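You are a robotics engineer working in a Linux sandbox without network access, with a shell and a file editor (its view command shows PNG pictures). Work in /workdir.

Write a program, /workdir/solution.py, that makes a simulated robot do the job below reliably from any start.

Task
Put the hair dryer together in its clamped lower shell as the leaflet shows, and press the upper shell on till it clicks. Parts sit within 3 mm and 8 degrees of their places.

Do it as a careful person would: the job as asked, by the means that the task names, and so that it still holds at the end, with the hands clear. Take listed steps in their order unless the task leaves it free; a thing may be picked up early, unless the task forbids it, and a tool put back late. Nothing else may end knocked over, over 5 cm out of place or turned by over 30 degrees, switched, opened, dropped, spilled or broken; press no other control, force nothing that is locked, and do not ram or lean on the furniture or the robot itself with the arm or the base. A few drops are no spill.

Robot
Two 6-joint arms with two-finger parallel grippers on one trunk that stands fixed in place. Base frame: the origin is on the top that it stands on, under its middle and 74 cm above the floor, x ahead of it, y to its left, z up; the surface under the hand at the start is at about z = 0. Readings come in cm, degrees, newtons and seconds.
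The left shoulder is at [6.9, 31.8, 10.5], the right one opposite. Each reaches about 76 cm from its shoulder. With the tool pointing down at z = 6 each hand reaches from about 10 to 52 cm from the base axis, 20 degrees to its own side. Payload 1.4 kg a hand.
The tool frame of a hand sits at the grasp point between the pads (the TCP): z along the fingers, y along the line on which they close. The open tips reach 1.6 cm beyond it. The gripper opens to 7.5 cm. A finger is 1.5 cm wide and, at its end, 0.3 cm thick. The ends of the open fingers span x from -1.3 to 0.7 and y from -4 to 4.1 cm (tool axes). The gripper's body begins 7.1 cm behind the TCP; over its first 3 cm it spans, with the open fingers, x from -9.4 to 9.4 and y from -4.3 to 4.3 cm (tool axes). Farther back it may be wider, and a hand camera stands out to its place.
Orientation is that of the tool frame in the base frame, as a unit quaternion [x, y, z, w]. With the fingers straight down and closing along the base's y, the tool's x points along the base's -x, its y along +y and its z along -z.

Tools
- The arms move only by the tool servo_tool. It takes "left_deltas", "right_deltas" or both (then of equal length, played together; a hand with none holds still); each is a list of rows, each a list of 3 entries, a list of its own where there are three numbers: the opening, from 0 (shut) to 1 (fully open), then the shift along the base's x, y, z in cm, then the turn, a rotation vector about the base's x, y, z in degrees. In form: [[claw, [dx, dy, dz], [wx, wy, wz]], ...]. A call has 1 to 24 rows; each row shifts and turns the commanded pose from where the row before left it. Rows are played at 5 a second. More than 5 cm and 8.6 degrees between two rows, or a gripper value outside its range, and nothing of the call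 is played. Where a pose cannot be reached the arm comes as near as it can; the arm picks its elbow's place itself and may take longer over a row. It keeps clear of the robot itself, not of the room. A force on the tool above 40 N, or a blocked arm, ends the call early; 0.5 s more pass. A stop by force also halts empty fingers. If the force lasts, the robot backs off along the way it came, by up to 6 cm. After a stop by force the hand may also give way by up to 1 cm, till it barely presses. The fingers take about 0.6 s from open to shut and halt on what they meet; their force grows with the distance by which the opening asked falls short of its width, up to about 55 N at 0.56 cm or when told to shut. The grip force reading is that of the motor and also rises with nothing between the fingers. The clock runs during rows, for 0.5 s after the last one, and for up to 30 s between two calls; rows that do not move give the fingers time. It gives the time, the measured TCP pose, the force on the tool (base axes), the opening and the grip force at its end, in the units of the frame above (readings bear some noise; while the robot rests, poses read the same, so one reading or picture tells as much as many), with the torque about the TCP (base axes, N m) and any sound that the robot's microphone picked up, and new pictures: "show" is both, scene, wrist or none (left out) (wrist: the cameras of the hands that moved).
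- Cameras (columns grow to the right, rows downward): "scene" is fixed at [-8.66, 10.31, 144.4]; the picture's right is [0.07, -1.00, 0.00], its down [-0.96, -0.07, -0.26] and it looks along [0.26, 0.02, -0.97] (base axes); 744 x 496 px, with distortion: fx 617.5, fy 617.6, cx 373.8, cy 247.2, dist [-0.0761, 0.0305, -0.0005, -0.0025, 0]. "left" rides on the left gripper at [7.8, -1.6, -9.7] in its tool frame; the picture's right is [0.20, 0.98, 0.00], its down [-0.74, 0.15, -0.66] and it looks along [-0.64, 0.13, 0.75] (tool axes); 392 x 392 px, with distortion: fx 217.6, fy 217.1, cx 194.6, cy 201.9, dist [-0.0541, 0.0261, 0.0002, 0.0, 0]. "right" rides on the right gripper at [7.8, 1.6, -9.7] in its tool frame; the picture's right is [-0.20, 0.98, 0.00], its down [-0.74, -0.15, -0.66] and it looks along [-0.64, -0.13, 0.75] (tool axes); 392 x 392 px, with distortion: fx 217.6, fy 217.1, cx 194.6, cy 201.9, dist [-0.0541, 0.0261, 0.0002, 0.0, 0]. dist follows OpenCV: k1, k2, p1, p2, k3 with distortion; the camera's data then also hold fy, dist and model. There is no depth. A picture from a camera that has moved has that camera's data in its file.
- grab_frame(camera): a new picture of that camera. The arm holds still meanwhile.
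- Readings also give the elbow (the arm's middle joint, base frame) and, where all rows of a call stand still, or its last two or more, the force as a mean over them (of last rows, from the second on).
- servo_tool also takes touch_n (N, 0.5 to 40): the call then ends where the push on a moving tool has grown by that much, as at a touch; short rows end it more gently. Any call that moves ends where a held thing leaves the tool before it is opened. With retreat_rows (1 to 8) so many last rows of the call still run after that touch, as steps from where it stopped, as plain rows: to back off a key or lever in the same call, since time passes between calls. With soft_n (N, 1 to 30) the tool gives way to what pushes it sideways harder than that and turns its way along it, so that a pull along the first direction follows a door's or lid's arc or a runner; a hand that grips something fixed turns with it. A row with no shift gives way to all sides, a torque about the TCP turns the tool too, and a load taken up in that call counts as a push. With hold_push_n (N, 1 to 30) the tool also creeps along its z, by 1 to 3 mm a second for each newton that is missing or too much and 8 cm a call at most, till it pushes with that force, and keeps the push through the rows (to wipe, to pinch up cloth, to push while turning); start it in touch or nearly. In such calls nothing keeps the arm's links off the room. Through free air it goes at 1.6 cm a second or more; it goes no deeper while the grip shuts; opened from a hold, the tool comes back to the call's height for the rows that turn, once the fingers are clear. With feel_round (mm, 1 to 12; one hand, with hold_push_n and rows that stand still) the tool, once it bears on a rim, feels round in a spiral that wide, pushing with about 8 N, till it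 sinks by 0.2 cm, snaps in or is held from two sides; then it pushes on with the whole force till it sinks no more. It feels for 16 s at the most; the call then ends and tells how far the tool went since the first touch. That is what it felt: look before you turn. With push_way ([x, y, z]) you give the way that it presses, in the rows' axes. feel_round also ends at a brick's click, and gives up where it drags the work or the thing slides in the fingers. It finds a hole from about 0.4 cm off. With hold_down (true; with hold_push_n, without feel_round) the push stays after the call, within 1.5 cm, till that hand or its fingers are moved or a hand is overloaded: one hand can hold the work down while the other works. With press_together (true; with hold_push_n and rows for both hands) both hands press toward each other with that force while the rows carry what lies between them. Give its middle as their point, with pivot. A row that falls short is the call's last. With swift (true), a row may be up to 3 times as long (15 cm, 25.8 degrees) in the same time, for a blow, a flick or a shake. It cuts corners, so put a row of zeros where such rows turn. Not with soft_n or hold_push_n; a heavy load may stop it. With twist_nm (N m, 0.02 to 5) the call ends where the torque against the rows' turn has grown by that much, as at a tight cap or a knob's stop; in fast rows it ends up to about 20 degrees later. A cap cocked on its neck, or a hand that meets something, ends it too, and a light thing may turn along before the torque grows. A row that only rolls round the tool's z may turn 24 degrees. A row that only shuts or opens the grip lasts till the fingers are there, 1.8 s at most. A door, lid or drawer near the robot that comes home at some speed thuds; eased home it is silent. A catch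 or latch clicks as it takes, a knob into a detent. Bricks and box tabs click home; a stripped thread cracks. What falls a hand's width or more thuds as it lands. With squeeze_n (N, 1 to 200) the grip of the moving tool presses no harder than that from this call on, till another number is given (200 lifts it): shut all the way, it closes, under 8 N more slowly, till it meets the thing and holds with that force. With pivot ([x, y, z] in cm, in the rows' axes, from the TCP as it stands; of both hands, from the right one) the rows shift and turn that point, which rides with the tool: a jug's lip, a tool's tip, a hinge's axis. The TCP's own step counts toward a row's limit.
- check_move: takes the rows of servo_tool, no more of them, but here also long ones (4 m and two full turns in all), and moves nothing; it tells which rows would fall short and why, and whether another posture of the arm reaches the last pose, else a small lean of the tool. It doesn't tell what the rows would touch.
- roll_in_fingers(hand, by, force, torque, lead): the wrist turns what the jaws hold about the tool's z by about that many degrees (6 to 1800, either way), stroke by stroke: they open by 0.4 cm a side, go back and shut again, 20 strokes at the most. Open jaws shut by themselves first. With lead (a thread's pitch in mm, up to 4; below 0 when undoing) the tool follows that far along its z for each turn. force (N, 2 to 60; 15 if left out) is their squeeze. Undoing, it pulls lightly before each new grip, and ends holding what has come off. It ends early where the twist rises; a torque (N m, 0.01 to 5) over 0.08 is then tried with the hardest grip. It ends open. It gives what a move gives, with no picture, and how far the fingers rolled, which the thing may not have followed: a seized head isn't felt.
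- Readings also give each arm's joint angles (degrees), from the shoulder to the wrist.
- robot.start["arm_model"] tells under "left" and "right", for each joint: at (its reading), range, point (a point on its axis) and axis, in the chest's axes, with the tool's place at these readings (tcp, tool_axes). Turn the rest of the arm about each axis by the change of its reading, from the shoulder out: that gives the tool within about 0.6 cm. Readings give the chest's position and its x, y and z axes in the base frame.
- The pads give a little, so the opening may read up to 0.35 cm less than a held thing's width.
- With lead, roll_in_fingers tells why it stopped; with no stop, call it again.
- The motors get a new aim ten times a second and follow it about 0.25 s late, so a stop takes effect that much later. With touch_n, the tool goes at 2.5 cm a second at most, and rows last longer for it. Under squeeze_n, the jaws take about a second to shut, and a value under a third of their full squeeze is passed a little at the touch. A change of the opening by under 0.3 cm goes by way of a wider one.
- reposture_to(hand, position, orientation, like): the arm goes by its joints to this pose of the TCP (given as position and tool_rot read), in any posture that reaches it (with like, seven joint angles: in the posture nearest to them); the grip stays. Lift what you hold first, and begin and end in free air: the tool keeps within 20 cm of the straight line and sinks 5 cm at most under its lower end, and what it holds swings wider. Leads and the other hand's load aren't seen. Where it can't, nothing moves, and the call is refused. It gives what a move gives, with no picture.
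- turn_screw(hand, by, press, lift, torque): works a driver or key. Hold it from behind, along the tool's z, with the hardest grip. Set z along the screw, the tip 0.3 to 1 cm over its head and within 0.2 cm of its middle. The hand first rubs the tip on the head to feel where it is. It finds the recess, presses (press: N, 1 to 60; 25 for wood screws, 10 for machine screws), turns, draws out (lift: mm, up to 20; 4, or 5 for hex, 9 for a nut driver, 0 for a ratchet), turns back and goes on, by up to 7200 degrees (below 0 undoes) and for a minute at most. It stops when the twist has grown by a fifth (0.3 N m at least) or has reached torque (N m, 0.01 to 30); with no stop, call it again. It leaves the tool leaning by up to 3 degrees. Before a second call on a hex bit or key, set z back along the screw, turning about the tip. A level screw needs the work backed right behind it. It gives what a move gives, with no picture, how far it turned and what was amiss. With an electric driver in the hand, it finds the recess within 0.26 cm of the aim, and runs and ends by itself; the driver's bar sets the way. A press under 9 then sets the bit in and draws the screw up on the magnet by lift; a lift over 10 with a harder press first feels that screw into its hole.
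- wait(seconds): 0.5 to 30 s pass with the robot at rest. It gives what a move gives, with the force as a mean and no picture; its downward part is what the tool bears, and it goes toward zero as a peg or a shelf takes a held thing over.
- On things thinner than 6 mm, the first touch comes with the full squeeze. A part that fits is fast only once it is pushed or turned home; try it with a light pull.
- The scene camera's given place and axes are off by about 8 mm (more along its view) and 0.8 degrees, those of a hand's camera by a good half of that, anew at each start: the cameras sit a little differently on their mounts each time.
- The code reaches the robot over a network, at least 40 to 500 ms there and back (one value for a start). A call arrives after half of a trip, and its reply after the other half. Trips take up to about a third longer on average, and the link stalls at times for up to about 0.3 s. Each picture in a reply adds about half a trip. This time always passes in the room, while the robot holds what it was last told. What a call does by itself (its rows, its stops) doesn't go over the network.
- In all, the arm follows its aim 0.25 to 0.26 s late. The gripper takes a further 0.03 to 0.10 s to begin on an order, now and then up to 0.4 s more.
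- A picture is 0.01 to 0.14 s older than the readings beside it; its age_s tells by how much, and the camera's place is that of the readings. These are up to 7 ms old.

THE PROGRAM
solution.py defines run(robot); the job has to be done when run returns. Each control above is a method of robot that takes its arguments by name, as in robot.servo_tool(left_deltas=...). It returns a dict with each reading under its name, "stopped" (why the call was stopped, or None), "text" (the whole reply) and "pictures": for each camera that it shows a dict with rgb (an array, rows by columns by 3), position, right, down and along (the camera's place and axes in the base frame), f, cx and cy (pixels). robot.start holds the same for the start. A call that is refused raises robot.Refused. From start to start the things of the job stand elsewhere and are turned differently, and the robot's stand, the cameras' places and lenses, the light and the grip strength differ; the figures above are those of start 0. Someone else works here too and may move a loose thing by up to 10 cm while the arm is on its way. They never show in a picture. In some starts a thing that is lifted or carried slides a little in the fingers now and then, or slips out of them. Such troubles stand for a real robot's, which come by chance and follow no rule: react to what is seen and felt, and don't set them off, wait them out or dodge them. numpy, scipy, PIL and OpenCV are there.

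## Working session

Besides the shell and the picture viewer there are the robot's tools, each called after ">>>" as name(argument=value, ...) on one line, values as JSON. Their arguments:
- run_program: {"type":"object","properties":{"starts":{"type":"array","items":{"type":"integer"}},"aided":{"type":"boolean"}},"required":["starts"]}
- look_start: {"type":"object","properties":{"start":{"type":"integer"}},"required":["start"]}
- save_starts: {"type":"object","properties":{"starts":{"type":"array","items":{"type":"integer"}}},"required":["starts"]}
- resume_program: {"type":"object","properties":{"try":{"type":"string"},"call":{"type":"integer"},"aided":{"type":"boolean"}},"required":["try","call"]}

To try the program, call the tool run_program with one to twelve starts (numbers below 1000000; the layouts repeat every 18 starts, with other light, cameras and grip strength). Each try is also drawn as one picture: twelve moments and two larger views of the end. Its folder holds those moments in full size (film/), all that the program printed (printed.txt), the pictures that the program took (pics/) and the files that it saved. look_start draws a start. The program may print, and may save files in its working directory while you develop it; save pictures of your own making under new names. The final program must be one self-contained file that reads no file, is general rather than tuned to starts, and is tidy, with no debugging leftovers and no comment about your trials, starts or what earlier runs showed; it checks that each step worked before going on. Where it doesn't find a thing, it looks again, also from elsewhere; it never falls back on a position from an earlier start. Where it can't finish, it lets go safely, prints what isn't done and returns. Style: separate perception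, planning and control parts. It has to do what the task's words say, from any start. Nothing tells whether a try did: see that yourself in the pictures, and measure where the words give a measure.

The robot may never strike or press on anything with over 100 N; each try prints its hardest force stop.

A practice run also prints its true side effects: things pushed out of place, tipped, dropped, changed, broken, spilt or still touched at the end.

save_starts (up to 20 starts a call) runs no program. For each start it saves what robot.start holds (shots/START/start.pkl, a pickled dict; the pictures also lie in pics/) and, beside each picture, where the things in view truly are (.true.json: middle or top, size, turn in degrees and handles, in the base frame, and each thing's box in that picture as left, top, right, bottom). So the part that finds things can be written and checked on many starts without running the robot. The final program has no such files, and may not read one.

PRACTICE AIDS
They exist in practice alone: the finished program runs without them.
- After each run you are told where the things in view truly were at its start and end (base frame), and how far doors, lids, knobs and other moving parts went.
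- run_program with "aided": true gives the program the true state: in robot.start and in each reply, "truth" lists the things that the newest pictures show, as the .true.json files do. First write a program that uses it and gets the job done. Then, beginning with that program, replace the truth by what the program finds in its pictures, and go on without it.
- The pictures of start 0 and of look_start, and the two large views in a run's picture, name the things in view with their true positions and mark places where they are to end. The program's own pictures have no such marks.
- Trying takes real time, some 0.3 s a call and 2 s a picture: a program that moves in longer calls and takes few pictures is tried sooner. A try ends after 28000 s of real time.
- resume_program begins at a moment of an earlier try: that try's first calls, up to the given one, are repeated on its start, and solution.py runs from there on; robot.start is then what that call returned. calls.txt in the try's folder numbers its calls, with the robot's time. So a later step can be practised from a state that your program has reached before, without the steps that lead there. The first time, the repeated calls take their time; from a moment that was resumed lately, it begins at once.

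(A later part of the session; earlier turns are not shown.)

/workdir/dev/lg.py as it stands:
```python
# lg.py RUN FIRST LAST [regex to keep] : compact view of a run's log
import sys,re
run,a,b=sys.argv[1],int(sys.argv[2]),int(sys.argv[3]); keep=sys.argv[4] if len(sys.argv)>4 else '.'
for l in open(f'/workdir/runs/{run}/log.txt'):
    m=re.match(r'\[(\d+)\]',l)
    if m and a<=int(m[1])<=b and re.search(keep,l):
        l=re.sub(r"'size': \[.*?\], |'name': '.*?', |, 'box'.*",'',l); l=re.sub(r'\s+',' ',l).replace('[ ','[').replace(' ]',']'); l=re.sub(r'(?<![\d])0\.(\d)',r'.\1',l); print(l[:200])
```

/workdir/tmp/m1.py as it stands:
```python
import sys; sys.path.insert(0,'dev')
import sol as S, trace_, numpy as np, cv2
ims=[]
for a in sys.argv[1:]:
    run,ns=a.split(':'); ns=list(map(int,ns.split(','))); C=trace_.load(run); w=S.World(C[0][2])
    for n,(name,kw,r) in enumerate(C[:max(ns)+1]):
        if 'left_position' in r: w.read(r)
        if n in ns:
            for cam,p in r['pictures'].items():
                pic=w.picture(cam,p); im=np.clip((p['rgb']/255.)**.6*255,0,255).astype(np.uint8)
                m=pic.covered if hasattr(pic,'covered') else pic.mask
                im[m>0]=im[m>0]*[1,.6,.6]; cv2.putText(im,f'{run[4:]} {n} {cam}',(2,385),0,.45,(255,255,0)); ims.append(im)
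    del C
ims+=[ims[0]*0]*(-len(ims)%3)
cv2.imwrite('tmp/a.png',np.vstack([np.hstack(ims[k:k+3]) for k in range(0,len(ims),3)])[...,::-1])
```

```bash
cd /workdir; cat src/40_world.py
```

```text
# ======================================================================================================================
# Perception: finding things and keeping track of them
# ======================================================================================================================

FAR = 2000.     # height of an eye that looks straight down on things


def rated_fit(picture, thing, others, T, prior, spread):
    fit = fit_edges(picture, thing.mesh, others, T, prior, spread)
    if fit:
        fit.quality = np.sqrt(max(fit.colours, 0) * fit.edges) / thing.clarity
    return fit


def distinct(places):
    return [place for k, place in enumerate(places) if all(length(place - earlier) > 1.2 for earlier in places[:k])]


def top_probes(thing, rest):
    """Points, paints and weights that tell a thing from above: its upper faces, and a rim where it is not."""
    corners = apply(rest, thing.mesh.vertices)
    step = np.clip(thing.mesh.radius / 25, .2, .6)
    xs, ys = (np.arange(low - 2, high + 2, step) for low, high in zip(corners.min(0)[:2], corners.max(0)[:2]))
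    xy = grid(xs, ys)
    rays = np.c_[xy * [-1, 1] / FAR, np.ones(len(xy))]
    depth, owner, paint, _ = cast(rays, [(thing.mesh, inv(shift(z=FAR) @ DOWN) @ rest)], np.zeros(3))
    away, nearest = distance_transform_edt((owner < 0).reshape(len(xs), -1), step, return_indices=True)
    away, nearest = away.ravel(), (nearest[0] * len(ys) + nearest[1]).ravel()
    groups = [np.flatnonzero((owner == 0) & (paint == k)) for k in np.unique(paint[owner == 0])]
    shares = np.sqrt([len(group) for group in groups])
    groups = [thinned(group, 1 + int(130 * share / shares.sum())) for group, share in zip(groups, shares)]
    inside, rim = np.concatenate(groups), thinned(np.flatnonzero((away > 1.1) & (away < 1.9)), 60)
    chosen = np.r_[inside, rim]
    weights = np.r_[np.full(len(inside), 1 / len(inside)), np.full(len(rim), -.8 / len(rim))]
    return np.c_[xy[chosen], FAR - depth[nearest[chosen]]], paint[nearest[chosen]], weights


class TopView:
    """Pictures laid over one another on level planes. Masked pixels are left out."""
    CELL, PAD = .5, 64
    XS, YS = np.arange(-16, 100, CELL), np.arange(-70, 90, CELL)
    CELLS = grid(XS, YS).reshape(len(XS), len(YS), 2)
    LEVELS = np.array([.3, 1.8, 3.2, 4.6, 6.5, 10, 14, 18, 22])

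    def __init__(self, pictures, masks):
        self.pictures, self.masks, self.layers = pictures, masks, {}

    def layer(self, level):
        """For each paint, its share in each cell; and how well each cell has been seen."""
        if level not in self.layers:
            cells = np.insert(self.CELLS, 2, self.LEVELS[level], -1)
            total, seen = np.zeros((len(PAINTS), *cells.shape[:2]), np.float32), np.zeros(cells.shape[:2], np.float32)
            for picture, mask in zip(self.pictures, self.masks):
                P = apply(inv(picture.pose), cells)
                uv = picture.lens.project(P).astype(np.float32)
                fineness = picture.lens.focal[0] * (picture.pose[2, 3] - cells[..., 2]) / np.square(P).sum(-1)
                weight = picture.shows(P) * (sample(mask.astype(np.uint8), uv) == 0) * np.clip(fineness, 0, 8) ** 2
                total += np.array([sample(paint, uv) for paint in picture.paints]) * weight.astype(np.float32)
                seen += weight
            self.layers[level] = (total / (seen + .3)).astype(np.uint8), seen
        return self.layers[level]

    def share(self, paint):
        return self.layer(0)[0][PAINT[paint]] / 255

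    def spots(self, level, paint, size):
        """A paint's share without the areas that are wider than that."""
        shares, seen = self.layer(level)
        areas = np.where(seen > .5, shares[paint] / (1 - .3 / (seen + .31)), 255).astype(np.float32)
        areas = cv2.morphologyEx(areas, cv2.MORPH_OPEN, np.ones((int(max(size, 8) / self.CELL) | 1,) * 2, np.uint8))
        return np.maximum(shares[paint] - areas, 0)

    def matches(self, thing, rest, allowed, count):
        """The places where a thing matches best: (score, pose), the best first."""
        points, paints, weights = top_probes(thing, rest)
        levels = abs(points[:, 2:] - self.LEVELS).argmin(1)
        maps = {key: np.pad(self.spots(*key, 2.4 * thing.mesh.radius), self.PAD) for key in set(zip(levels, paints))}
        yaws = np.linspace(0, 360, int(np.clip(4 * thing.mesh.radius, 8, 60)), endpoint=False)
        best, best_yaw = np.full(allowed.shape, -1, np.float32), np.zeros(allowed.shape)
        for yaw in yaws:
            score = np.zeros_like(best)
            offsets = np.round(apply(rz(yaw), points)[:, :2] / self.CELL).astype(int) + self.PAD
            for (i, j), level, paint, weight in zip(offsets, levels, paints, weights):
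                cv2.scaleAdd(maps[level, paint][i:i + len(self.XS), j:j + len(self.YS)], weight / 255, score, score)
            best_yaw[score > best] = yaw
            best = np.maximum(best, score)
        best, found = np.where(allowed, best, -1), []
        for _ in range(count):
            at = np.unravel_index(best.argmax(), best.shape)
            found.append((float(best[at]), shift(*self.CELLS[at]) @ rz(best_yaw[at]) @ rest))
            best[length(self.CELLS - self.CELLS[at]) < max(3, thing.mesh.radius / 2)] = -1
        return found


class World:
    """What the robot knows: the filter, the things in it, the top view and the room that is free of walls."""
    GOOD = .6       # the quality from which a fit is believed

    def __init__(self, start):
        self.belief, self.rng = Belief(start), np.random.default_rng(0)
        self.known, self.survey, self.overview, self.inland = [], [], None, None
        self.opening, self.widths, self.tones, self.evidence = {}, {}, {}, {}
        self.read(start)
        self.footing = np.vstack([self.balls(hand)[0][:, :2] for hand in HANDS] + [[(-35, -38), (-35, 38)]])
        self.walls = ConvexHull(self.footing).equations

    def read(self, reply):
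        for hand in HANDS:
            self.belief.read(hand, joint_angles(hand, read_pose(reply, hand)))
            self.opening[hand] = reply[f'{hand}_opening']

    def pose(self, thing):
        return self.belief.body(thing.name)

    def put(self, thing, T, sigmas, holder=None):
        self.belief.put(thing.name, T, sigmas, holder)
        if thing not in self.known:
            self.known.append(thing)

    def forget(self, thing):
        self.known = [other for other in self.known if other is not thing]
        self.evidence.pop(thing, None)

    def tie(self, thing, anchor, offset, sigmas):
        """Put a thing at about that offset from another."""
        self.put(thing, self.pose(anchor) @ offset, [9, 9, 9, 30, 30, 30])
        self.belief.absorb(lambda x: inv(self.belief.body(anchor.name, x)) @ self.belief.body(thing.name, x),
                           offset, inv(covariance(offset, sigmas)))

    def holder(self, thing):
        return self.belief.holder[thing.name] if thing in self.known else None

    def in_dryer(self, part):
        return inv(self.pose(LOWER_SHELL)) @ self.pose(part)

    def homes(self, part):
        """Where a part belongs in the dryer and, if it is a disc, in the rack."""
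        racked = [self.pose(RACK) @ DISCS[part.name][0]] if part in DISC_PARTS and RACK in self.known else []
        return [self.pose(LOWER_SHELL) @ part.seat] + racked

    def held(self, hand):
        return next((thing for thing in self.known if self.belief.holder[thing.name] == hand), None)

    def blocks(self, but=()):
        return STAND + [block.placed(self.pose(thing)) for thing in self.known
                        if thing not in but and not self.belief.holder[thing.name] for block in thing.blocks]

    def balls(self, hand):
        return robot_balls(hand, self.belief.joints(hand), self.opening[hand])

    def support(self, xy, radius):
        """Height of the table or of the plate that lies on it there, and whether that is all even."""
        point = np.r_[xy, TRAY_Z / 2]
        if min(block.distance(np.r_[xy, z]) for block in self.blocks(but=PARTS) for z in (2., 4.)) < radius / 2:
            return PLATE_Z, False
        for thing, z in ((LOWER_SHELL, PLATE_Z), (RACK, TRAY_Z)):
            if thing in self.known:
                plate = thing.blocks[0].placed(self.pose(thing))
                beyond = (abs(apply(inv(plate.T), point)) - plate.half)[:2].max()
                if beyond < radius:
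                    return z * (beyond < 0), beyond < -radius
        near = length(TopView.CELLS - xy)
        ring = (near > radius / 2) & (near < radius + 1.5)
        blue, table = (self.overview.share(paint)[ring].sum() + 1e-6 for paint in ('blue', 'table'))
        return TRAY_Z * (blue > table), min(blue, table) < .15 * max(blue, table)

    # ---- pictures

    def picture(self, camera, data):
        tones = self.tones.setdefault(camera, [])
        tones.append(table_tone(data['rgb'], tones))
        picture = Picture(camera, data, tones[-1])
        picture.pose = self.belief.camera(camera)
        sets = [POST_BALLS.T[:3].T, POST_BALLS[:, 3]], *([values[:ARM_BALL_COUNT if hand == camera else None]
                                                          for values in self.balls(hand)] for hand in HANDS)
        picture.cover_with_balls(*map(np.concatenate, zip(*sets)))
        if camera in HANDS:
            picture.posture, picture.gripper = self.belief.posture[camera], gripper_mesh(camera, self.opening[camera])
        return picture

    @contextmanager
    def at(self, picture):
        """Go back to the posture in which a picture was taken."""
        now = self.belief.posture.get(picture.camera)
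        if now:
            self.belief.assume(picture.camera, picture.posture)
        picture.pose = self.belief.camera(picture.camera)
        yield
        picture.pose = self.belief.camera(picture.camera)
        if now:
            self.belief.assume(picture.camera, now)

    def bodies(self, picture, but=None):
        """Meshes and poses, in the camera's frame, of all that may hide something in a picture."""
        bodies = [(thing.mesh, inv(picture.pose) @ self.pose(thing)) for thing in self.known if thing is not but]
        if picture.gripper:
            bodies.append((picture.gripper, inv(self.belief.local((picture.camera, 'mount')))))
        return bodies

    def beside(self, picture, thing, T):
        """Those of the bodies that lie in the same direction as a thing at T."""
        def cone(mesh, at):
            middle = apply(at, mesh.middle)
            return unit(middle), np.arcsin(mesh.radius / length(middle)) if length(middle) > mesh.radius else np.pi
        axis, angle = cone(thing.mesh, T)
        return [body for body in self.bodies(picture, thing)
                if np.arccos(np.clip(cone(*body)[0] @ axis, -1, 1)) < angle + cone(*body)[1] + .1]

    def top_view(self, pictures, but=()):
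        """The top view without the robot's hands and the known things. Plates stay in it, as things may lie on them."""
        masks = []
        for picture in pictures:
            with self.at(picture):
                shown = [thing.mesh for thing in but]
                solids = [solid for mesh, T in self.bodies(picture) if mesh not in shown for solid in moved(T, *mesh.solids)
                          if solid[2] != PAINT['blue']]
                masks.append(picture.silhouette(solids, 4) | (picture.raw.min(-1) > GLARE))
        return TopView(pictures, masks)

    def map_room(self):
        """Bring the top view up to date. There is no wall where there is table."""
        self.overview = self.top_view(self.survey, but=PARTS)
        table = (self.overview.share('table') > .6).astype(np.uint8)
        table = cv2.morphologyEx(table, cv2.MORPH_OPEN, cv2.getStructuringElement(cv2.MORPH_ELLIPSE, (11, 11))) > 0
        self.walls = ConvexHull(np.vstack([self.footing, TopView.CELLS[table]])).equations
        edges = ConvexHull(np.vstack([[(3, -40), (3, 40), (10, 0)], TopView.CELLS[table]])).equations
        self.inland = -(TopView.CELLS @ edges[:, :2].T + edges[:, 2]).max(-1)

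    def wall_distance(self, points):
        return -(points[..., :2] @ self.walls[:, :2].T + self.walls[:, 2]).max(-1)

    # ---- fitting

    def calibrate(self, picture):
        """Find how a hand's camera sits from the fingers in its picture."""
        def relation(x):
            return inv(self.belief.local((picture.camera, 'mount'), x))
        T, spread = self.belief.predict(relation)
        fit = fit_edges(picture, picture.gripper, [], fit_colours(picture, picture.gripper, [], T, spread, self.rng)[1], T, spread)
        if fit and fit.edges > .5:
            self.belief.absorb(relation, fit.T, fit.information, fit.pull)
        return bool(fit and fit.edges > .5)

    def relation(self, picture, thing):
        return lambda x: inv(self.belief.camera(picture.camera, x)) @ self.belief.body(thing.name, x)

    def fit(self, picture, thing, T, spread):
        others = self.beside(picture, thing, T)
        return rated_fit(picture, thing, others, fit_colours(picture, thing.mesh, others, T, spread, self.rng)[1], T, spread)

    def track(self, picture, thing, leeway=None):
        """Refine a known thing's pose from a picture. With a leeway, also try whether it has moved by that much."""
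        with self.at(picture):
            relation = self.relation(picture, thing)
            T, spread = self.belief.predict(relation)
            fit = self.fit(picture, thing, T, spread)
            if leeway:
                wide = self.fit(picture, thing, T, spread + self.belief.spread(thing.name, leeway))
                lifted = wide and self.holder(thing) and (picture.pose @ (wide.T - T))[2, 3] > -.1
                if wide and wide.quality > max(self.GOOD, (fit.quality if fit else 0) + (.3 if lifted else .1)):
                    self.belief.loosen(thing.name, leeway)
                    fit = wide
            if not fit or fit.quality < self.GOOD or fit.size < 8:
                return None
            self.belief.absorb(relation, fit.T, fit.information, fit.pull)
        if thing in self.evidence:
            self.evidence[thing] += self.direction(picture, thing)
        return fit

    def bears_out(self, picture, part):
        """Tell whether a picture leaves no doubt that a part is where it is believed to be."""
        fit = self.track(picture, part)
        return bool(fit and fit.quality > part.sure)

    def direction(self, picture, part):
        """The area in a picture that speaks for a part's direction, less that which speaks for the opposite one."""
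        with self.at(picture):
            T = inv(picture.pose) @ self.pose(part)
            others = self.beside(picture, part, T)
        step = part.mesh.radius / 25
        points = T[:3, 3] + np.insert(grid(*[np.arange(-32, 33) * step] * 2), 2, 0, 1)
        points = points[picture.shows(points)]
        column, row = (picture.lens.project(points) + .5).astype(int).T
        own, opposite = (cast(points / points[:, 2:], [(part.mesh, T @ rz(yaw)), *others], picture.pose[2, :3])[2] for yaw in (0, 180))
        return (picture.paints[own, row, column] / 255 - picture.paints[opposite, row, column] / 255).sum() * step ** 2

    def guesses(self, picture, thing, poses, sigmas, count):
        """Quality and base pose of the best fits from some poses, the best first."""
        trials = []
        with self.at(picture):
            camera, doubt = self.belief.predict(partial(self.belief.camera, picture.camera))
            for T in poses:
                seen = inv(camera) @ T
                carry = adjoint(inv(seen))
                spread, others = covariance(T, sigmas) + carry @ doubt @ carry.T, self.beside(picture, thing, seen)
                trials.append((*fit_colours(picture, thing.mesh, others, seen, spread, self.rng), seen, spread, others))
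            fits = [rated_fit(picture, thing, others, found, seen, spread)
                    for _, found, seen, spread, others in sorted(trials, key=lambda trial: -trial[0])[:count]]
        return sorted([(fit.quality, camera @ fit.T, fit) for fit in fits if fit and fit.size > 8], key=lambda guess: -guess[0])

    def adopt(self, picture, thing, T, fit, sigmas):
        self.put(thing, T, sigmas)
        with self.at(picture):
            self.belief.absorb(self.relation(picture, thing), fit.T, fit.information, fit.pull)

    def best_pictures(self, pictures, thing, T, least=1.):
        """Those of the pictures that show a thing at T, the best first."""
        merits = []
        for picture in pictures:
            P = apply(inv(picture.pose) @ T, thinned(thing.mesh.points, 100))
            shown = picture.shows(P) & (P[:, 1] < (0 if picture.gripper else np.inf))
            merits.append(shown.mean() ** 2 * picture.lens.focal[0] / length(P).mean())
        return [pictures[k] for k in np.argsort(merits)[::-1] if merits[k] > least]

    def locate_fixed(self, thing, likeness=None, hints=()):
        """Find the fixture, the rack or the leaflet in the survey."""
        likeness, found = likeness or thing, []
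        matches = self.top_view(self.survey).matches(likeness, shift(), np.ones(TopView.CELLS.shape[:2], bool), 3)
        for T in [T for _, T in matches] + list(hints):
            for picture in self.best_pictures(self.survey, thing, T)[:2]:
                found += [(*guess, picture) for guess in self.guesses(picture, likeness, [T], [2, 2, .03, .05, .05, 4], 1)]
        if found:
            quality, T, fit, picture = max(found, key=lambda guess: guess[0])
            if quality > self.GOOD:
                self.adopt(picture, thing, upright(T, 0.), fit, [4, 4, .03, .05, .05, 6])

    def study_survey(self):
        """Find the fixed things that are still missing, and with them the room."""
        if LOWER_SHELL not in self.known:
            self.locate_fixed(LOWER_SHELL)
        if RACK not in self.known:
            self.locate_fixed(RACK, FULL_RACK)
            for part in DISC_PARTS * (RACK in self.known):
                self.tie(part, RACK, DISCS[part.name][0], [.1, .1, .05, 2, .1, 1])
        if LEAFLET not in self.known:
            behind = [upright(self.pose(LOWER_SHELL), 0) @ shift(11, y) for y in (-4, 0, 4) if LOWER_SHELL in self.known]
            self.locate_fixed(LEAFLET, hints=behind)
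        self.map_room()

    def remoteness(self, T):
        """How much it speaks against a find that it is far from the dryer."""
        return max(length((T - self.pose(LOWER_SHELL))[:2, 3]) - 55, 0) / 60

    def candidates(self, part, rests, pictures, near=None):
        """Places where a loose part may lie, by all the pictures together and by the last one alone."""
        cells = np.insert(TopView.CELLS, 2, .3, -1)
        barred = STAND + ([BEHIND_LEAFLET.placed(self.pose(LEAFLET))] if LEAFLET in self.known else [])
        allowed = np.min([area.distance(cells) for area in barred] + [self.inland], 0) > min(part.mesh.radius / 2, 3)
        if near is not None:
            allowed &= length(TopView.CELLS - near[:2]) < 13 + part.mesh.radius / 2
        places = []
        for group in [pictures] + [pictures[-1:]] * (len(pictures) > 1):
            view = self.top_view(group)
            matches = [(score - self.remoteness(T), T) for rest in rests for score, T in view.matches(part, rest, allowed, 3)]
            matches.sort(key=lambda match: -match[0])
            places += distinct([part.middle(T) for score, T in matches if score > max(.1, .6 * matches[0][0])])[:3]
        return distinct(places + ([] if near is None else [near]))

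    def strays(self, part, picture):
        """Places on the known things where a picture shows a part's colours instead of theirs."""
        step, own = 3, np.unique(part.mesh.paints)
        columns, rows = (np.arange(0, size, step) for size in picture.lens.size)
        uv = grid(columns, rows)
        with self.at(picture):
            rays, bodies = picture.lens.rays(uv), self.bodies(picture, part)
            depth, owner, paint, _ = cast(rays, bodies, picture.pose[2, :3])
        on = np.isin(owner, [k for k, (mesh, _) in enumerate(bodies) if mesh not in (picture.gripper, LEAFLET.mesh)])
        points = rays * np.where(on, depth, 0)[:, None]
        alien = PAINT_TONES[own] @ PAINT_TONES[paint].T == 0
        shown = (picture.paints[own][:, ::step, ::step].swapaxes(1, 2).reshape(len(own), -1) / 255 * alien).max(0)
        marked = np.flatnonzero(picture.shows(points) & (shown > .5))
        area, places = np.square(step * depth[marked] / picture.lens.focal[0]), []
        together = length(rays[marked, None] - rays[marked]) * depth[marked, None] < part.mesh.radius
        while len(places) < 2 and len(marked) and (together @ area).max() > .25 * part.mesh.radius ** 2:
            group = together[(together @ area).argmax()]
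            middle = rays[marked[group]].mean(0) * (np.percentile(depth[marked[group]], 25) - part.mesh.radius / 3)
            places.append(apply(picture.pose, middle))
            area = area * ~group
        return places

    def sunk(self, part, T):
        """The share of a part at T that would lie below the top of the table, the fixture or the rack's holders."""
        points, eye = apply(T, thinned(part.mesh.points, 60)), shift(*T[:2, 3], FAR) @ DOWN
        P = apply(inv(eye), points)
        solid = [LOWER_SHELL] + [RACK] * (RACK in self.known and part not in DISC_PARTS)
        bodies = [(thing.mesh, inv(eye) @ self.pose(thing)) for thing in solid]
        tops = np.clip(FAR - cast(P / P[:, 2:], bodies, np.zeros(3))[0], 0, part.seat[2, 3] - .5)
        return np.mean(points[:, 2] < tops - .4)

    def borrowed(self, part, T):
        """How much it speaks against a disc at T that it may be the face of another."""
        rim = apply(T, thinned(part.mesh.points, 60))
        others = [other for other in DISC_PARTS if part in DISC_PARTS and other in self.known and other is not part]
        return sum(.3 * np.mean(other.blocks[0].placed(self.pose(other)).distance(rim) < .6) for other in others)

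    def best_guess(self, pictures, part, poses, sigmas):
        """The best fit from some poses: its quality in all the pictures, the pose it came from and its fit to the first."""
        best = 0., None, None
        for quality, T, fit in self.guesses(pictures[0], part, poses, sigmas, max(5, len(poses) // 8))[:3 + len(poses) // 50]:
            others = [self.guesses(picture, part, [T], [.3, .3, .2, 1, 1, 3], 1) for picture in pictures[1:]]
            quality = np.mean([quality] + [guess[0][0] if guess else quality - .15 for guess in others])
            quality -= self.sunk(part, T) + self.borrowed(part, T) + self.remoteness(T)
            if quality > best[0]:
                start = min(poses, key=lambda pose: length(difference(pose, T)[3:]))
                best = quality, shift(*(T - start)[:2, 3]) @ start, fit
        return best

    def lying(self, part, xy, rests):
        """Poses in which a part may lie at a place, and how far it may be from one of them."""
        z, even = self.support(xy, min(part.mesh.radius, 4 if part in DISC_PARTS else 2.5))
        poses = [shift(*(xy - part.middle(rz(yaw) @ rest)[:2]), z) @ rz(yaw) @ rest
                 for rest in rests for yaw in np.arange(0, 180 if part.reversible and not part.round else 360, 30)]
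        tilt = min(6, 20 / part.mesh.radius)
        return poses, [.6, .6, *([.05, 1, 1] if even and part is not UPPER_SHELL else [.3, tilt, tilt]), 12, 12 * part.round]

    def caught(self, part, place):
        """The same for a part that may be caught on something in any way."""
        turns = Rotation.concatenate([Rotation.create_group('I') * Rotation.random(random_state=self.rng) for _ in range(3)])
        return list(pose(turns, place - turns.apply(part.mesh.middle))), [.5, .5, .5, 12, 12, 12, 0]

    def trials(self, part, pictures, near, hints):
        """Groups of poses to try for a part, the likely ones first: bonus, poses and how far it may be from them."""
        places = self.candidates(part, part.rests[:1], pictures, near)
        for place in places:
            yield -.03, *self.lying(part, place[:2], part.rests[:1])
        for T in hints:
            yield 0., [T], [.4, .4, .3, 5, 5, 5, 12 * part.round]
        if unusual := part.rests[1:] + part.props:
            places = distinct(self.candidates(part, unusual, pictures, near) + places)
            for place in places:
                yield -.07, *self.lying(part, place[:2], unusual)
        if near is not None:
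            places = [place for picture in pictures[-2:] for place in self.strays(part, picture)] + [
                place for place in places if not self.support(place[:2], part.mesh.radius)[1]]
            for place in distinct([place for place in places if length(place - near) < 15])[:3]:
                yield -.12, *self.caught(part, place)

    def recognise(self, part, pictures, near=None, hints=()):
        """Look for a loose part in some pictures and take it in. Hints are poses in which it may well be.
        Gives the quality of the find, or 0."""
        self.forget(part)
        best = self.GOOD,
        for bonus, poses, sigmas in self.trials(part, pictures, near, hints):
            if chosen := self.best_pictures(pictures, part, poses[0])[:2]:
                quality, T, fit = self.best_guess(chosen, part, poses, sigmas)
                if quality + bonus > best[0]:
                    best = quality + bonus, chosen, T, fit, np.multiply(sigmas, [6, 6, 1, 1, 1, 2.5, 1])
            if best[0] > part.sure + .1:
                break
        if len(best) == 1:
            return 0.
        quality, (first, *others), *guess = best
        self.adopt(first, part, *guess)
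        for picture in others:
            self.track(picture, part)
        return quality

    def turn_round(self, part):
        """Take a part to be turned end for end."""
        self.put(part, self.belief.local(part.name) @ rz(180), [.5, .5, .2, 3, 3, 5], self.holder(part))
        self.evidence[part] *= -1

    def settle_direction(self, part, pictures, earlier):
        """Turn a part round if the pictures, or sure earlier poses, say so. Tells whether they leave no doubt.
        Every later picture of it adds to the evidence."""
        if not part.lookalike:
            return True
        evidence = sum(self.direction(picture, part) for picture in pictures)
        for T, (yaw, weight) in product(earlier, ((0, 2), (180, -2))):
            change = difference(T, self.pose(part) @ rz(yaw))
            evidence += weight * (length(change[:3]) < 1.5 and length(change[3:]) < 35)
        self.evidence[part] = evidence
        if evidence < 0:
            self.turn_round(part)
            for picture in pictures:
                self.track(picture, part)
        return abs(evidence) > 1

    def touch_down(self, part, z):
        """Take in that a held part has come to rest with its origin at that height."""
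        T = shift(z=z - self.pose(part)[2, 3]) @ self.pose(part)
        self.belief.absorb(partial(self.belief.body, part.name), T, inv(covariance(T, [50, 50, .1, 500, 500, 500])))
```

```bash
cd /workdir; sed -i 's/m=pic.covered if hasattr(pic,.covered.) else pic.mask/m=np.isfinite(pic.cover)/' tmp/m1.py; rm -f tmp/a.png; python tmp/m1.py 027_start34:433,435,526,530,534 027_start52:412,426; cat src/50_planning.py
```

```text
# ======================================================================================================================
# Planning
# ======================================================================================================================

PARK = np.array([0., -30, 0, -35, 0, 0])
CRUISE = 9.        # no loose part is that tall
UNKNOWN = 27.5     # nor is the leaflet
HOVER = 3.5
ROOM = 2.5         # degrees that are kept from the joints' limits ...
EASE = 6.          # ... and where there is a free choice
SNUG = FULL_OPENING - .45    # round anything wider the fingers are set down one after the other
TILTS = grid(range(-180, 180, 90), (0, 10, 20, 30, 40, 43, 47, 50, 60, 70, 80)).sum(1)


def other_hand(hand):
    return HANDS[hand == HANDS[0]]


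def raised(T, height):
    """A tool pose drawn back by that much, as nearly upward as open fingers can leave a part."""
    closing = T[..., :3, 1]
    way = np.where(abs(closing[..., 2:]) < .85, unit([0, 0, 1] - closing * closing[..., 2:]), -T[..., :3, 2])
    return shift(*np.moveaxis(height * way, -1, 0)) @ T


def subdivided(hand, corners, step):
    """Postures along a broken line in joint space, `step` cm or 2.6 times as many degrees apart at the most."""
    path = [corners[0]]
    for a, b in zip(corners, corners[1:]):
        poses = tool_pose(hand, np.linspace(a, b, 9))
        moves = difference(poses[:-1], poses[1:])
        size = max(8 * length(moves[:, :3]).max(), 8 * length(moves[:, 3:]).max() / 2.6, abs(b - a).max() / 3.5)
        path += list(np.linspace(a, b, int(np.ceil(size / step)) + 1)[1:])


class Space:
    """The room that one arm has, with what it holds."""
    MARGIN = .7    # kept by all but the fingers and their load
    ALOOF = 1.8    # the arm's own control keeps its hand that far from its base and upper arm

    def __init__(self, world, hand, opening=None, but=(), loaded=True, other=None):
        self.world, self.hand, self.blocks = world, hand, world.blocks(but)
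        self.opening = world.opening[hand] if opening is None else opening
        self.other = world.balls(other_hand(hand)) if other is None else robot_balls(other_hand(hand), other, FULL_OPENING)
        self.floor = 0 if LEAFLET in world.known else UNKNOWN
        part = world.held(hand) if loaded else None
        self.load = [np.insert(apply(world.belief.local(part.name), thinned(part.mesh.points, 80)), 3, .05, 1)] if part else []

    def measure(self, q, opening=None, margin=MARGIN):
        """For each posture, the least gap to anything and the height of the hand's lowest point."""
        centres, radii = robot_balls(self.hand, q, self.opening if opening is None else opening, self.load)
        upper, wrist, index = len(LINK_BALLS[0]) + len(LINK_BALLS[1]), ARM_BALL_COUNT, np.arange(len(radii))
        kept = radii + np.where(index == CAMERA_BALL_INDEX, -.4, self.ALOOF)
        own = length(centres[:, wrist:, None] - centres[:, None, :upper + 2]) - kept[wrist:, None] - radii[:upper + 2]

        radii = radii + margin * (index < BLUNT_BALL_COUNT)
        lowest = (centres[:, upper:, 2] - radii[upper:]).min(1)
        walls = self.world.wall_distance(centres[:, upper - 2:]) - radii[upper - 2:]
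        gaps = [own.min((1, 2)), lowest - self.floor, walls.min(1) + 2]

        points, sizes = centres[:, upper - 3:], radii[upper - 3:]
        low, high = points.min((0, 1)) - 9, points.max((0, 1)) + 9
        for block in self.blocks:
            if length(block.T[:3, 3] - np.clip(block.T[:3, 3], low, high)) < length(block.half):
                gaps.append((block.distance(points) - sizes).min(1))
        near = length(self.other[0] - np.clip(self.other[0], low, high)) < self.other[1]
        if near.any():
            gaps.append((length(points[:, :, None] - self.other[0][near]) - sizes[:, None] - self.other[1][near]).min((1, 2)) - 1)
        return np.min(gaps, 0), lowest

    def gaps(self, q, *options):
        return np.concatenate([self.measure(q[k:k + 64], *options)[0] for k in range(0, len(q), 64)])

    def way_out(self, q):
        """Postures that take the hand straight up from q, leaning where that is needed to reach."""
        (gap,), (lowest,) = self.measure(q[None])
        T, heights = tool_pose(self.hand, q), np.arange(0, min(CRUISE + 1.5 - lowest, 12), .7)
        best, merit = q[None], -np.inf
        if len(heights) < 2 or self.floor:
            return best
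        outward = -rz(q[0])[:3, 1]
        for lean, axis in [(0, outward)] + [(lean, axis) for lean in (12, 24, 36) for axis in (T[:3, 1], -T[:3, 1], outward)]:
            steps = np.c_[0 * heights, 0 * heights, heights, np.outer(lean * np.clip((heights - 1) / 8, 0, 1), axis)]
            path = joint_angles(self.hand, stepped(T, steps))
            path = path[:np.argmin(np.r_[joint_room(path) > min(ROOM, joint_room(q)) - .5, False])]
            gaps, lows = self.measure(path) if len(path) else ([], [])
            count = np.argmin(np.r_[np.greater(gaps, min(gap, .4) - .15), False])
            if count and min(lows[count - 1], CRUISE) + min(gaps[count - 1], 1.5) - lean / 30 > merit:
                best, merit = path[:count], min(lows[count - 1], CRUISE) + min(gaps[count - 1], 1.5) - lean / 30
            if merit > CRUISE:
                break
        return best

    def shortfall(self, corners):
        """By how much a way fails to keep its distance. Near its ends it may be as close and as low as they are."""
        path = subdivided(self.hand, corners, 1.5)
        gaps, lows = self.measure(path)
        steps = np.arange(len(path))
        need_gap = np.minimum(1.5, np.minimum(gaps[0] + .1 * steps, gaps[-1] + .1 * steps[::-1]) - .3)
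        need_low = np.minimum(CRUISE, np.minimum(lows[0] + .3 * steps, lows[-1] + .3 * steps[::-1]) - 1.5)
        return max((need_gap - gaps).max(), (need_low - lows).max() / 3)

    def path(self, start, goal):
        """Postures from start to goal, one for each row of a move, or None."""
        ends = tool_pose(self.hand, np.array([start, goal]))
        if length(ends[0, :3, 3] - ends[1, :3, 3]) < 10 and abs(goal - start).max() < 40 and self.shortfall([start, goal]) <= 0:
            return subdivided(self.hand, [start, goal], 1.5)
        out, back = self.way_out(start), self.way_out(goal)[::-1]
        a, b = out[-1], back[0]

        def drawn_in(q, share):
            return q + share * (PARK - q) * [0, 1, 1, 1, 1, 0]
        shares = sorted(grid(*[(0, .12, .3, .6, 1)] * 2).tolist(), key=sum)
        ways = [[a, drawn_in(a, first), drawn_in(b, second), b] for first, second in shares]
        for _ in range(120):
            p, r = (drawn_in(q, self.world.rng.uniform()) + self.world.rng.normal(0, [15, 10, 10, 10, 10, 30]) for q in (a, b))
            ways += [[a, p, r, b]] * bool(joint_room(np.array([p, r])).min() > EASE)
        way, least = None, 1.4
        for other in ways:
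            if least > 0 and (shortfall := self.shortfall(other)) < least:
                way, least = other, shortfall
        if way is None:
            return None
        return np.vstack([out[:-1:2], subdivided(self.hand, way, 2.4 if self.load else 3.), back[:0:-2][::-1]])


def free_opening(world, hand, part, T, width, gap):
    """How far the fingers may be open round a part at a grip and above it, keeping that gap to other things."""
    way, space = joint_angles(hand, raised(T, np.c_[[0, 1, 2, HOVER]])), Space(world, hand, but=[part], loaded=False)
    openings = np.minimum(width + np.array([2.2, 1.5, 1., .7, .5]), FULL_OPENING)
    return next((opening for opening in openings if space.gaps(way, opening, 0).min() > gap), openings[-1])


def camera_poses(world, hand, q):
    return tool_pose(hand, q) @ world.belief.local((hand, 'mount'))


def view_worth(cameras, cells):
    """How well hand cameras at those poses see each cell of the table, if nothing is in the way."""
    P = apply(inv(cameras), np.insert(cells, 2, 0, 1))
    x, y = np.moveaxis(P[..., :2] / np.maximum(P[..., 2:], .1), -1, 0)
    return ((abs(x) < .8) & (y > -.85) & (y < -.05)) * np.clip(215 * cameras[:, 2:3, 3] / np.square(P).sum(-1), 0, 6) ** 2


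def aimed_postures(world, hand, targets, distances):
    """Random postures in which a hand's camera looks at the targets from those distances."""
    count, rng = len(distances), world.rng
    azimuth = np.degrees(np.arctan2(*(targets - BASE[hand]).T[1::-1]))
    swing, pitch, side, roll = rng.uniform([-30, -70, -40, -115], [30, 15, 40, 115], (count, 4)).T
    rays = unit(np.c_[rng.uniform([-.3, -.55], [.3, -.2], (count, 2)), np.ones(count)]) * distances[:, None]
    T = rz(azimuth + swing) @ ry(pitch) @ rx(side) @ rz(roll) @ DOWN
    T[:, :3, 3] = targets - (T[:, :3, :3] @ apply(world.belief.local((hand, 'mount')), rays)[..., None])[..., 0]
    return joint_angles(hand, T)


def survey_views(world, hand, count):
    """Postures whose pictures add most to the top view. The older a picture is, the less it counts."""
    cells = TopView.CELLS[::10, ::10].reshape(-1, 2)
    wanted = (world.wall_distance(cells) > -3 - 20 * (LEAFLET not in world.known)) & (cells[:, 0] > 0)
    wanted &= length(cells - BASE[hand][:2]) < np.minimum(length(cells - BASE[other_hand(hand)][:2]) + 15, 75)
    if LEAFLET in world.known:
        wanted &= BEHIND_LEAFLET.placed(world.pose(LEAFLET)).distance(np.insert(cells, 2, 1, 1)) > 0
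    targets = np.insert(world.rng.choice(cells[wanted], 20000), 2, 0, 1)
    q = aimed_postures(world, hand, targets, world.rng.uniform(25, 65, len(targets)))
    q = q[(joint_room(q) > EASE) & (tool_pose(hand, q)[:, 2, 3] > 14)]
    seen, worth = world.overview.layer(0)[1][::10, ::10].ravel()[wanted], view_worth(camera_poses(world, hand, q), cells[wanted])
    for picture in world.survey:
        seen = .9 * seen + view_worth(picture.pose[None], cells[wanted])[0] if picture.gripper else seen
    space, views = Space(world, hand, other=PARK), []
    for _ in range(count):
        gains = (1 / (seen + 5) - 1 / (seen + worth + 5)).sum(1)
        order = np.argsort(-gains)[:300]
        free = order[space.gaps(q[order]) > 2.5]
        if len(free):
            views.append(q[free[0]])
            seen = seen + worth[free[0]]
    return sorted(views, key=lambda view: view[0])


def close_view(world, hand, target, radius, but=(), avoid=()):
    """Cost and posture of a good look at a target, from another side than the places to avoid; or None."""
    far = world.rng.uniform(1, 2, 3000)
    q = aimed_postures(world, hand, target, (18 + radius) * far)
    q, far = q[joint_room(q) > EASE], far[joint_room(q) > EASE]
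    if not len(q):
        return None
    eyes = camera_poses(world, hand, q)[:, :3, 3]
    sight = unit(eyes - target)
    cost = 2 * far + 6 * (sight[:, 2] - .88) ** 2 + abs(q - world.belief.joints(hand)).sum(1) / 400 + abs(q[:, 5]) / 300
    for place in avoid:
        cost += 3 * np.exp(-np.square(sight - unit(place - target)).sum(1) / .3)
    lines = target + np.linspace(.08, .9, 25)[:, None] * (eyes - target)[:, None]
    centres, radii = robot_balls(hand, q, FULL_OPENING)
    past_arm = length(lines[:, :, None] - centres[:, None, :ARM_BALL_COUNT]) - radii[:ARM_BALL_COUNT]
    cost += 4 * (np.min([block.distance(lines).min(1) for block in world.blocks(but)], 0) < .4) + 6 * (past_arm.min((1, 2)) < 2)
    order = np.argsort(cost)[:128]
    gaps, lows = Space(world, hand, other=PARK).measure(q[order])
    cost = cost[order] + np.where((gaps > 1.5) & (lows > CRUISE - 1), 0, np.inf)
    return (cost.min(), q[order[cost.argmin()]]) if np.isfinite(cost.min()) else None


@dataclass(eq=False)
class Grip:
    T: np.ndarray        # the tool's pose in the part's frame
    width: float
    cost: float
    taken: bool = False  # a grip that is already taken may come nearer to the limits


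@dataclass(eq=False)
class Step:
    """Where a hand is to take hold of a part, or to let go of the one that it holds."""
    hand: str
    tool: np.ndarray
    width: float
    anchor: Thing        # what takes the part in there; none on the table


def hand_balls(hand, opening):
    return np.vstack([PALM_BALLS, CAMERA_BALL[hand], finger_balls(opening)])


def grips_of(hand, part):
    """All grips that touch a part with the pads alone."""
    grips = []
    for pinch in part.pinches:
        balls = hand_balls(hand, pinch.width + .3)
        for (rank, standoff), side, tilt in product(enumerate(pinch.standoffs), (0, 180), TILTS):
            T = pinch.T @ rz(side) @ ry(tilt) @ shift(-pinch.corner, 0, standoff + TIP) @ DOWN
            gap = min((block.distance(apply(T, balls[:, :3])) - balls[:, 3]).min() for block in part.blocks)
            if abs(tilt) <= 50 if pinch.inside else gap > 0:
                grips.append(Grip(T, pinch.width, pinch.cost + .2 * rank))
    return grips


def table_places(world, part):
    """Poses in which a part can be put down clear of everything, and what each costs."""
    taken = world.wall_distance(TopView.CELLS) < 4
    for block in world.blocks(but=[part]):
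        taken |= block.distance(np.insert(TopView.CELLS, 2, min(block.T[2, 3], 5), -1)) < .3
    clear, bare = distance_transform_edt(~taken, TopView.CELL), world.overview.share('table')
    x, y, yaw = grid(np.arange(10, 68, 5), np.arange(-55, 66, 5), np.arange(0, 180 if part.reversible and not part.round else 360, 30)).T
    usual, present = part.rests[0], part.rest_near(world.pose(part))
    rests = [usual, present, *part.brinks] if abs(present - usual).max() > .5 else [usual]
    places = np.concatenate([shift(x, y) @ rz(yaw) @ shift(*-part.middle(rest)[:2]) @ rest for rest in rests])
    outline = apply(places, thinned(part.mesh.points, 40))[..., :2]
    at = tuple(np.moveaxis(np.clip((outline - TopView.CELLS[0, 0]) / TopView.CELL, 0, np.subtract(taken.shape, 1)), -1, 0).astype(int))
    free = clear[at].min(1)
    cost = np.exp(-free / 3) + 1.5 * (1 - bare[at].mean(1))
    return places[free > 1.5], cost[free > 1.5]


def press_pose(world, point):
    """The hand that best presses on a point of the dryer, and its pose in the dryer's frame."""
    lean, side, yaw = grid(range(-30, 31, 10), range(-30, 31, 10), range(0, 360, 30)).T
    poses = shift(*point) @ ry(lean) @ rx(side) @ rz(yaw) @ shift(z=TIP) @ DOWN
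    options = []
    for hand in HANDS:
        q = joint_angles(hand, shift(z=np.array([[0], [HOVER]])) @ world.pose(LOWER_SHELL) @ poses)
        room = joint_room(q).min(0)
        cost = np.hypot(lean, side) / 20 + np.exp(-room / 8) + abs(q[0, :, 5]) / 200 + length(world.pose(LOWER_SHELL)[:3, 3] - BASE[hand]) / 50
        order = [k for k in np.argsort(cost) if room[k] > ROOM + 1][:40]
        if order:
            gaps = Space(world, hand, 0., [UPPER_SHELL, *PARTS], other=PARK).gaps(q[0, order])
            options += [(cost[k], hand, poses[k]) for k, gap in zip(order, gaps) if gap > .5]
    return min(options, key=lambda option: option[0])[1:] if options else None


class Router:
    """Finds the best chain of grips that takes a part to its seat. Between two grips the part is put down.
    A move is a hand with a grip; each has a cost at each place. Steps that have failed before are shunned.
    A hand may come nearer to things than its model allows by `slack`."""
    PUT_DOWN, SHUNNED = 2., 1.5

    def __init__(self, world, part, failed=(), slack=.1):
        self.world, self.part, self.failed, self.slack = world, part, failed, slack
        twins, self.twin_costs = part.twins
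        spots, spot_costs = table_places(world, part)
        self.anchors = dict.fromkeys(range(len(twins)), LOWER_SHELL)
        if part in DISC_PARTS and RACK in world.known:
            spots = np.concatenate([world.homes(part)[1] @ twins, spots])
            spot_costs = np.r_[self.twin_costs, spot_costs]
            self.anchors.update(dict.fromkeys(range(len(twins), 2 * len(twins)), RACK))
        self.places = np.concatenate([world.pose(LOWER_SHELL) @ part.seat @ twins, spots, world.pose(part) @ twins])
        self.place_costs = np.r_[self.twin_costs, spot_costs + self.PUT_DOWN, np.full(len(twins), np.inf)]
        self.seats, self.spots, self.origins = np.split(np.arange(len(self.places)), [len(twins), -len(twins)])
        self.spaces = {hand: Space(world, hand, but=[part], loaded=False, other=PARK) for hand in HANDS}
        self.moves = [(hand, grip) for hand in HANDS for grip in grips_of(hand, part)]
        self.fresh = len(self.moves)
        if holder := world.holder(part):
            self.moves += [(holder, Grip(twin @ inv(world.belief.local(part.name)), world.widths[holder], cost, True))
                           for twin, cost in zip(*part.twins)]
        self.costs = np.array([self.reach_costs(*move) for move in self.moves], np.float32)
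        self.checked = np.zeros(self.costs.shape, bool)

    def postures(self, hand, grip, places):
        """Joint angles at the grip and above it."""
        T = self.places[places] @ grip.T
        return joint_angles(hand, np.array([T, raised(T, HOVER)]))

    def reach_costs(self, hand, grip):
        belief, balls, T = self.world.belief, hand_balls(hand, grip.width), self.places @ grip.T
        lean, lowest = 180 - tilt_of(T), (T[:, 2, :3] @ balls[:, :3].T - balls[:, 3]).min(1) + T[:, 2, 3]
        reach = length(T[:, :3, 3] - BASE[hand])
        places = np.flatnonzero((lean < 85) & (lowest > .1 - self.slack - .6 * grip.taken) & (reach < 78))
        q = self.postures(hand, grip, places)
        room = np.minimum(joint_room(q), joint_room(q - belief.joints(hand) + belief.posture[hand].q)).min(0) + 2.5 * grip.taken
        seated = places < len(self.seats)
        cost = grip.cost + (.6 + .6 * seated) * (lean[places] / 40) ** 2 + seated * np.maximum(reach[places] - 52, 0) / 8
        cost += np.exp(-np.maximum(room - ROOM, 0) / 4)
        for step in self.failed:
            if step.hand == hand and len(places):
                change = difference(step.tool, T[places])
                cost += self.SHUNNED * np.exp(-np.square(change / [3, 3, 3, 25, 25, 25]).sum(1))
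        costs = np.full(len(T), np.inf)
        costs[places] = np.where(room > ROOM + 1, cost, np.inf)
        return costs

    def check(self, move, places):
        """Add the cost of tight room to a move at those places. Tells if there was news."""
        places = places[~self.checked[move, places] & np.isfinite(self.costs[move, places])]
        if len(places):
            hand, grip = self.moves[move]
            q = self.postures(hand, grip, places).reshape(-1, 6)
            opening = grip.width + (1.2 if grip.width > SNUG else .5)
            wide, narrow = (self.spaces[hand].gaps(q, *options).reshape(2, -1).min(0) + .2 * grip.taken
                            for options in ((opening,), (grip.width, .15)))
            wide = np.minimum(wide, narrow)
            cost = .5 * np.exp(-np.maximum(wide, 0) / .15) + 12 * np.maximum(-wide, 0)
            self.costs[move, places] += np.where(narrow > -self.slack - .4 * grip.taken, cost, np.inf)
            self.checked[move, places] = True
        return len(places) > 0

    def chain(self):
        """Total cost, and the (move, from, to) of each step of the cheapest chain as far as it has been checked."""
        onward, stages = np.full(len(self.places), np.inf), []
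        for _ in range(4):
            onward[self.seats] = 0
            totals = self.costs + (self.place_costs + onward).astype(np.float32)
            targets, carried = totals.argmin(1), totals.min(1)
            picks = (self.costs + carried[:, None])[:self.fresh]
            stages.append((targets, picks.argmin(0)))
            onward = picks.min(0)
        held = len(self.moves) > self.fresh
        starts = carried[self.fresh:] if held else onward[self.origins] + self.twin_costs
        steps, place = [], None if held else self.origins[starts.argmin()]
        for targets, picks in stages[::-1]:
            move = self.fresh + starts.argmin() if place is None else picks[place]
            steps.append((move, place, targets[move]))
            place = targets[move]
            if place in self.seats:
                break
        return starts.min(), steps

    def step(self, move, place):
        hand, grip = self.moves[move]
        return Step(hand, self.places[place] @ grip.T, grip.width, self.anchors.get(place))

    def next_step(self):
        """The first step of the best chain, or None."""
        for _ in range(1500):
            cost, steps = self.chain()
            if not np.isfinite(cost):
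                return None
            news = False
            for move, origin, target in steps:
                news |= self.check(move, np.unique([target, *([] if origin is None else [origin])]))
                if news:
                    self.check(move, np.argsort(self.costs[move] + self.place_costs)[:12])
            if not news:
                move, origin, target = steps[0]
                return self.step(move, target if origin is None else origin)
        return None

    def way_down(self):
        """A step that puts the part that is held down anywhere, or None."""
        move = self.fresh + self.twin_costs.argmin()
        self.check(move, self.spots[np.argsort((self.costs[move] + self.place_costs)[self.spots])[:100]])
        costs = np.where(self.checked[move], self.costs[move] + self.place_costs, np.inf)[self.spots]
        return self.step(move, self.spots[costs.argmin()]) if np.isfinite(costs.min()) else None
```

View /workdir/tmp/a.png

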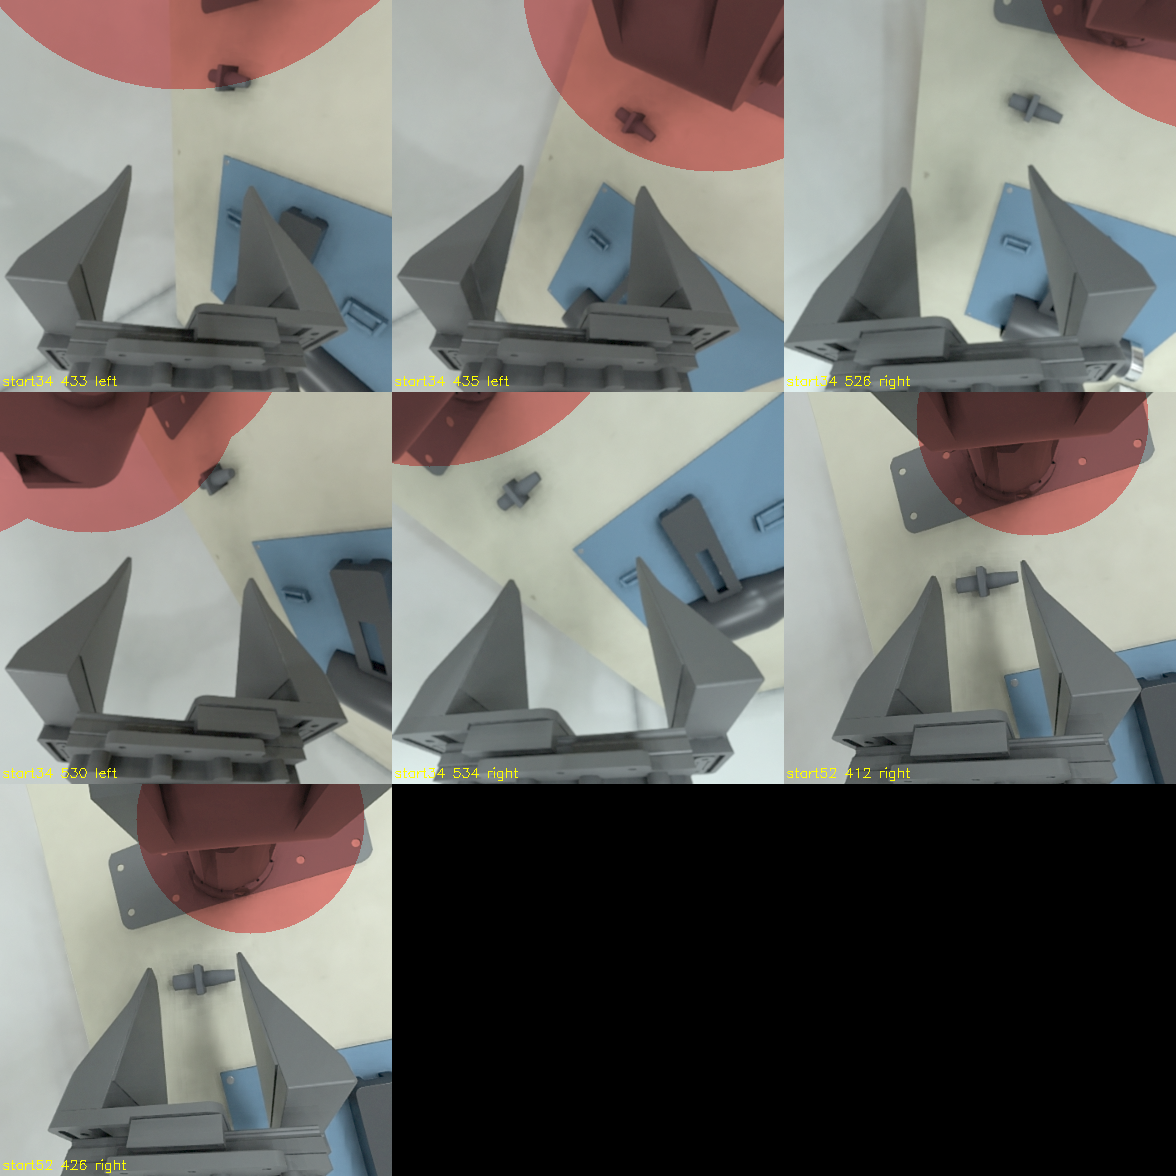

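```bash
cd /workdir; python dev/lg.py 027_start34 520 540 | cut -c1-220 | head -60; echo; python dev/lg.py 027_start52 405 430 | cut -c1-220 | head -60
```

```text
[522] recognise cord sleeve [506, 508, 511, 515, 518, 520, 522] q1.00 at [13.53 -34.34 1.18] y-98 err [-1.57 -.04 -.02] y-2 (t0) 1s 
[524] recognise cord sleeve [524] q1.00 at [13.78 -34.29 1.18] y-97 err [-1.32 .01 -.02] y-1 (t0) 0s 
[526] recognise cord sleeve [524, 526] q1.00 at [13.78 -34.29 1.18] y-97 err [-1.32 .01 -.02] y-1 (t0) 1s 
[530] recognise cord sleeve [524, 526, 530] q1.04 at [13.8 -34.28 1.11] y-97 err [-1.3 .02 -.09] y-1 (t0) 1s 
[534] track 530 cord sleeve FAIL at [13.79 -34.29 1.18] y-97 err [-1.31 .01 -.02] y-1 (t0) 
[534] recognise cord sleeve [524, 526, 530, 534] q1.03 at [13.79 -34.29 1.18] y-97 err [-1.31 .01 -.02] y-1 (t0) 1s 
[534] SETBACK the cord sleeve was not found 
[534] RECOVER t None 
[536] FIND cord sleeve t 896.3 
[538] recognise cord sleeve [538] q.81 at [65.92 48.81 1.18] y5 err [50.82 83.11 -.02] y-79 (t0) 3s 
[540] recognise cord sleeve [540] q.00 5s 

[406] track 403 cord sleeve q1.16 c.93 e.97 n41 d[-.03 -.17 .09 .05 .24 -.46] at [13.62 -34.53 1.21] y-97 err [-1.48 -.23 .01] y-1 (t0) 
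[406] recognise cord sleeve [399, 403, 406] q1.13 at [13.62 -34.53 1.21] y-97 err [-1.48 -.23 .01] y-1 (t0) 1s 
[406] ROUTE cord sleeve NONE 
[406] ROUTE cord sleeve right lean40 w4.6 to [20. -5.] > left lean0 w2.2 to [19. 14.] 12.2 (3s) 
[408] PICK right cord sleeve t 569.5 
[410] settle [.1 .09 .26 .6 -.33 -.17] F [-1.2 .4 .2] o 5.07 
[411] settle [.02 .08 .03 .27 -.53 -.3] F [.2 .2 .3] o 5.07 
[412] track 412 cord sleeve FAIL at [13.62 -34.53 1.21] y-97 err [-1.48 -.23 .01] y-1 (t0) ev1.2 
[412] SETBACK the cord sleeve is not where it was 
[412] RECOVER t None 
[414] FIND cord sleeve t 578.7 
[418] recognise cord sleeve [418] q.00 2s 
[421] recognise cord sleeve [418, 421] q1.12 at [13.26 -34.55 1.18] y-96 err [-1.84 -.25 -.02] y-0 (t0) 1s 
[421] ROUTE cord sleeve NONE 
[421] ROUTE cord sleeve right lean40 w4.6 to [20. -5.] > left lean0 w2.2 to [19. 14.] 16.3 (3s) 
[423] PICK right cord sleeve t 616.6 
[425] settle [-.06 .13 .12 .34 -.01 .02] F [-1.1 .1 1.2] o 5.07 
[426] track 426 cord sleeve FAIL at [13.26 -34.55 1.18] y-96 err [-1.84 -.25 -.02] y-0 (t0) ev2.3 
[426] SETBACK the cord sleeve is not where it was 
[426] RECOVER t None 
[428] FIND cord sleeve t 624.8 
[430] recognise cord sleeve [430] q1.10 at [13.72 -34.4 1.18] y-97 err [-1.38 -.1 -.02] y-1 (t0) 0s 
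```

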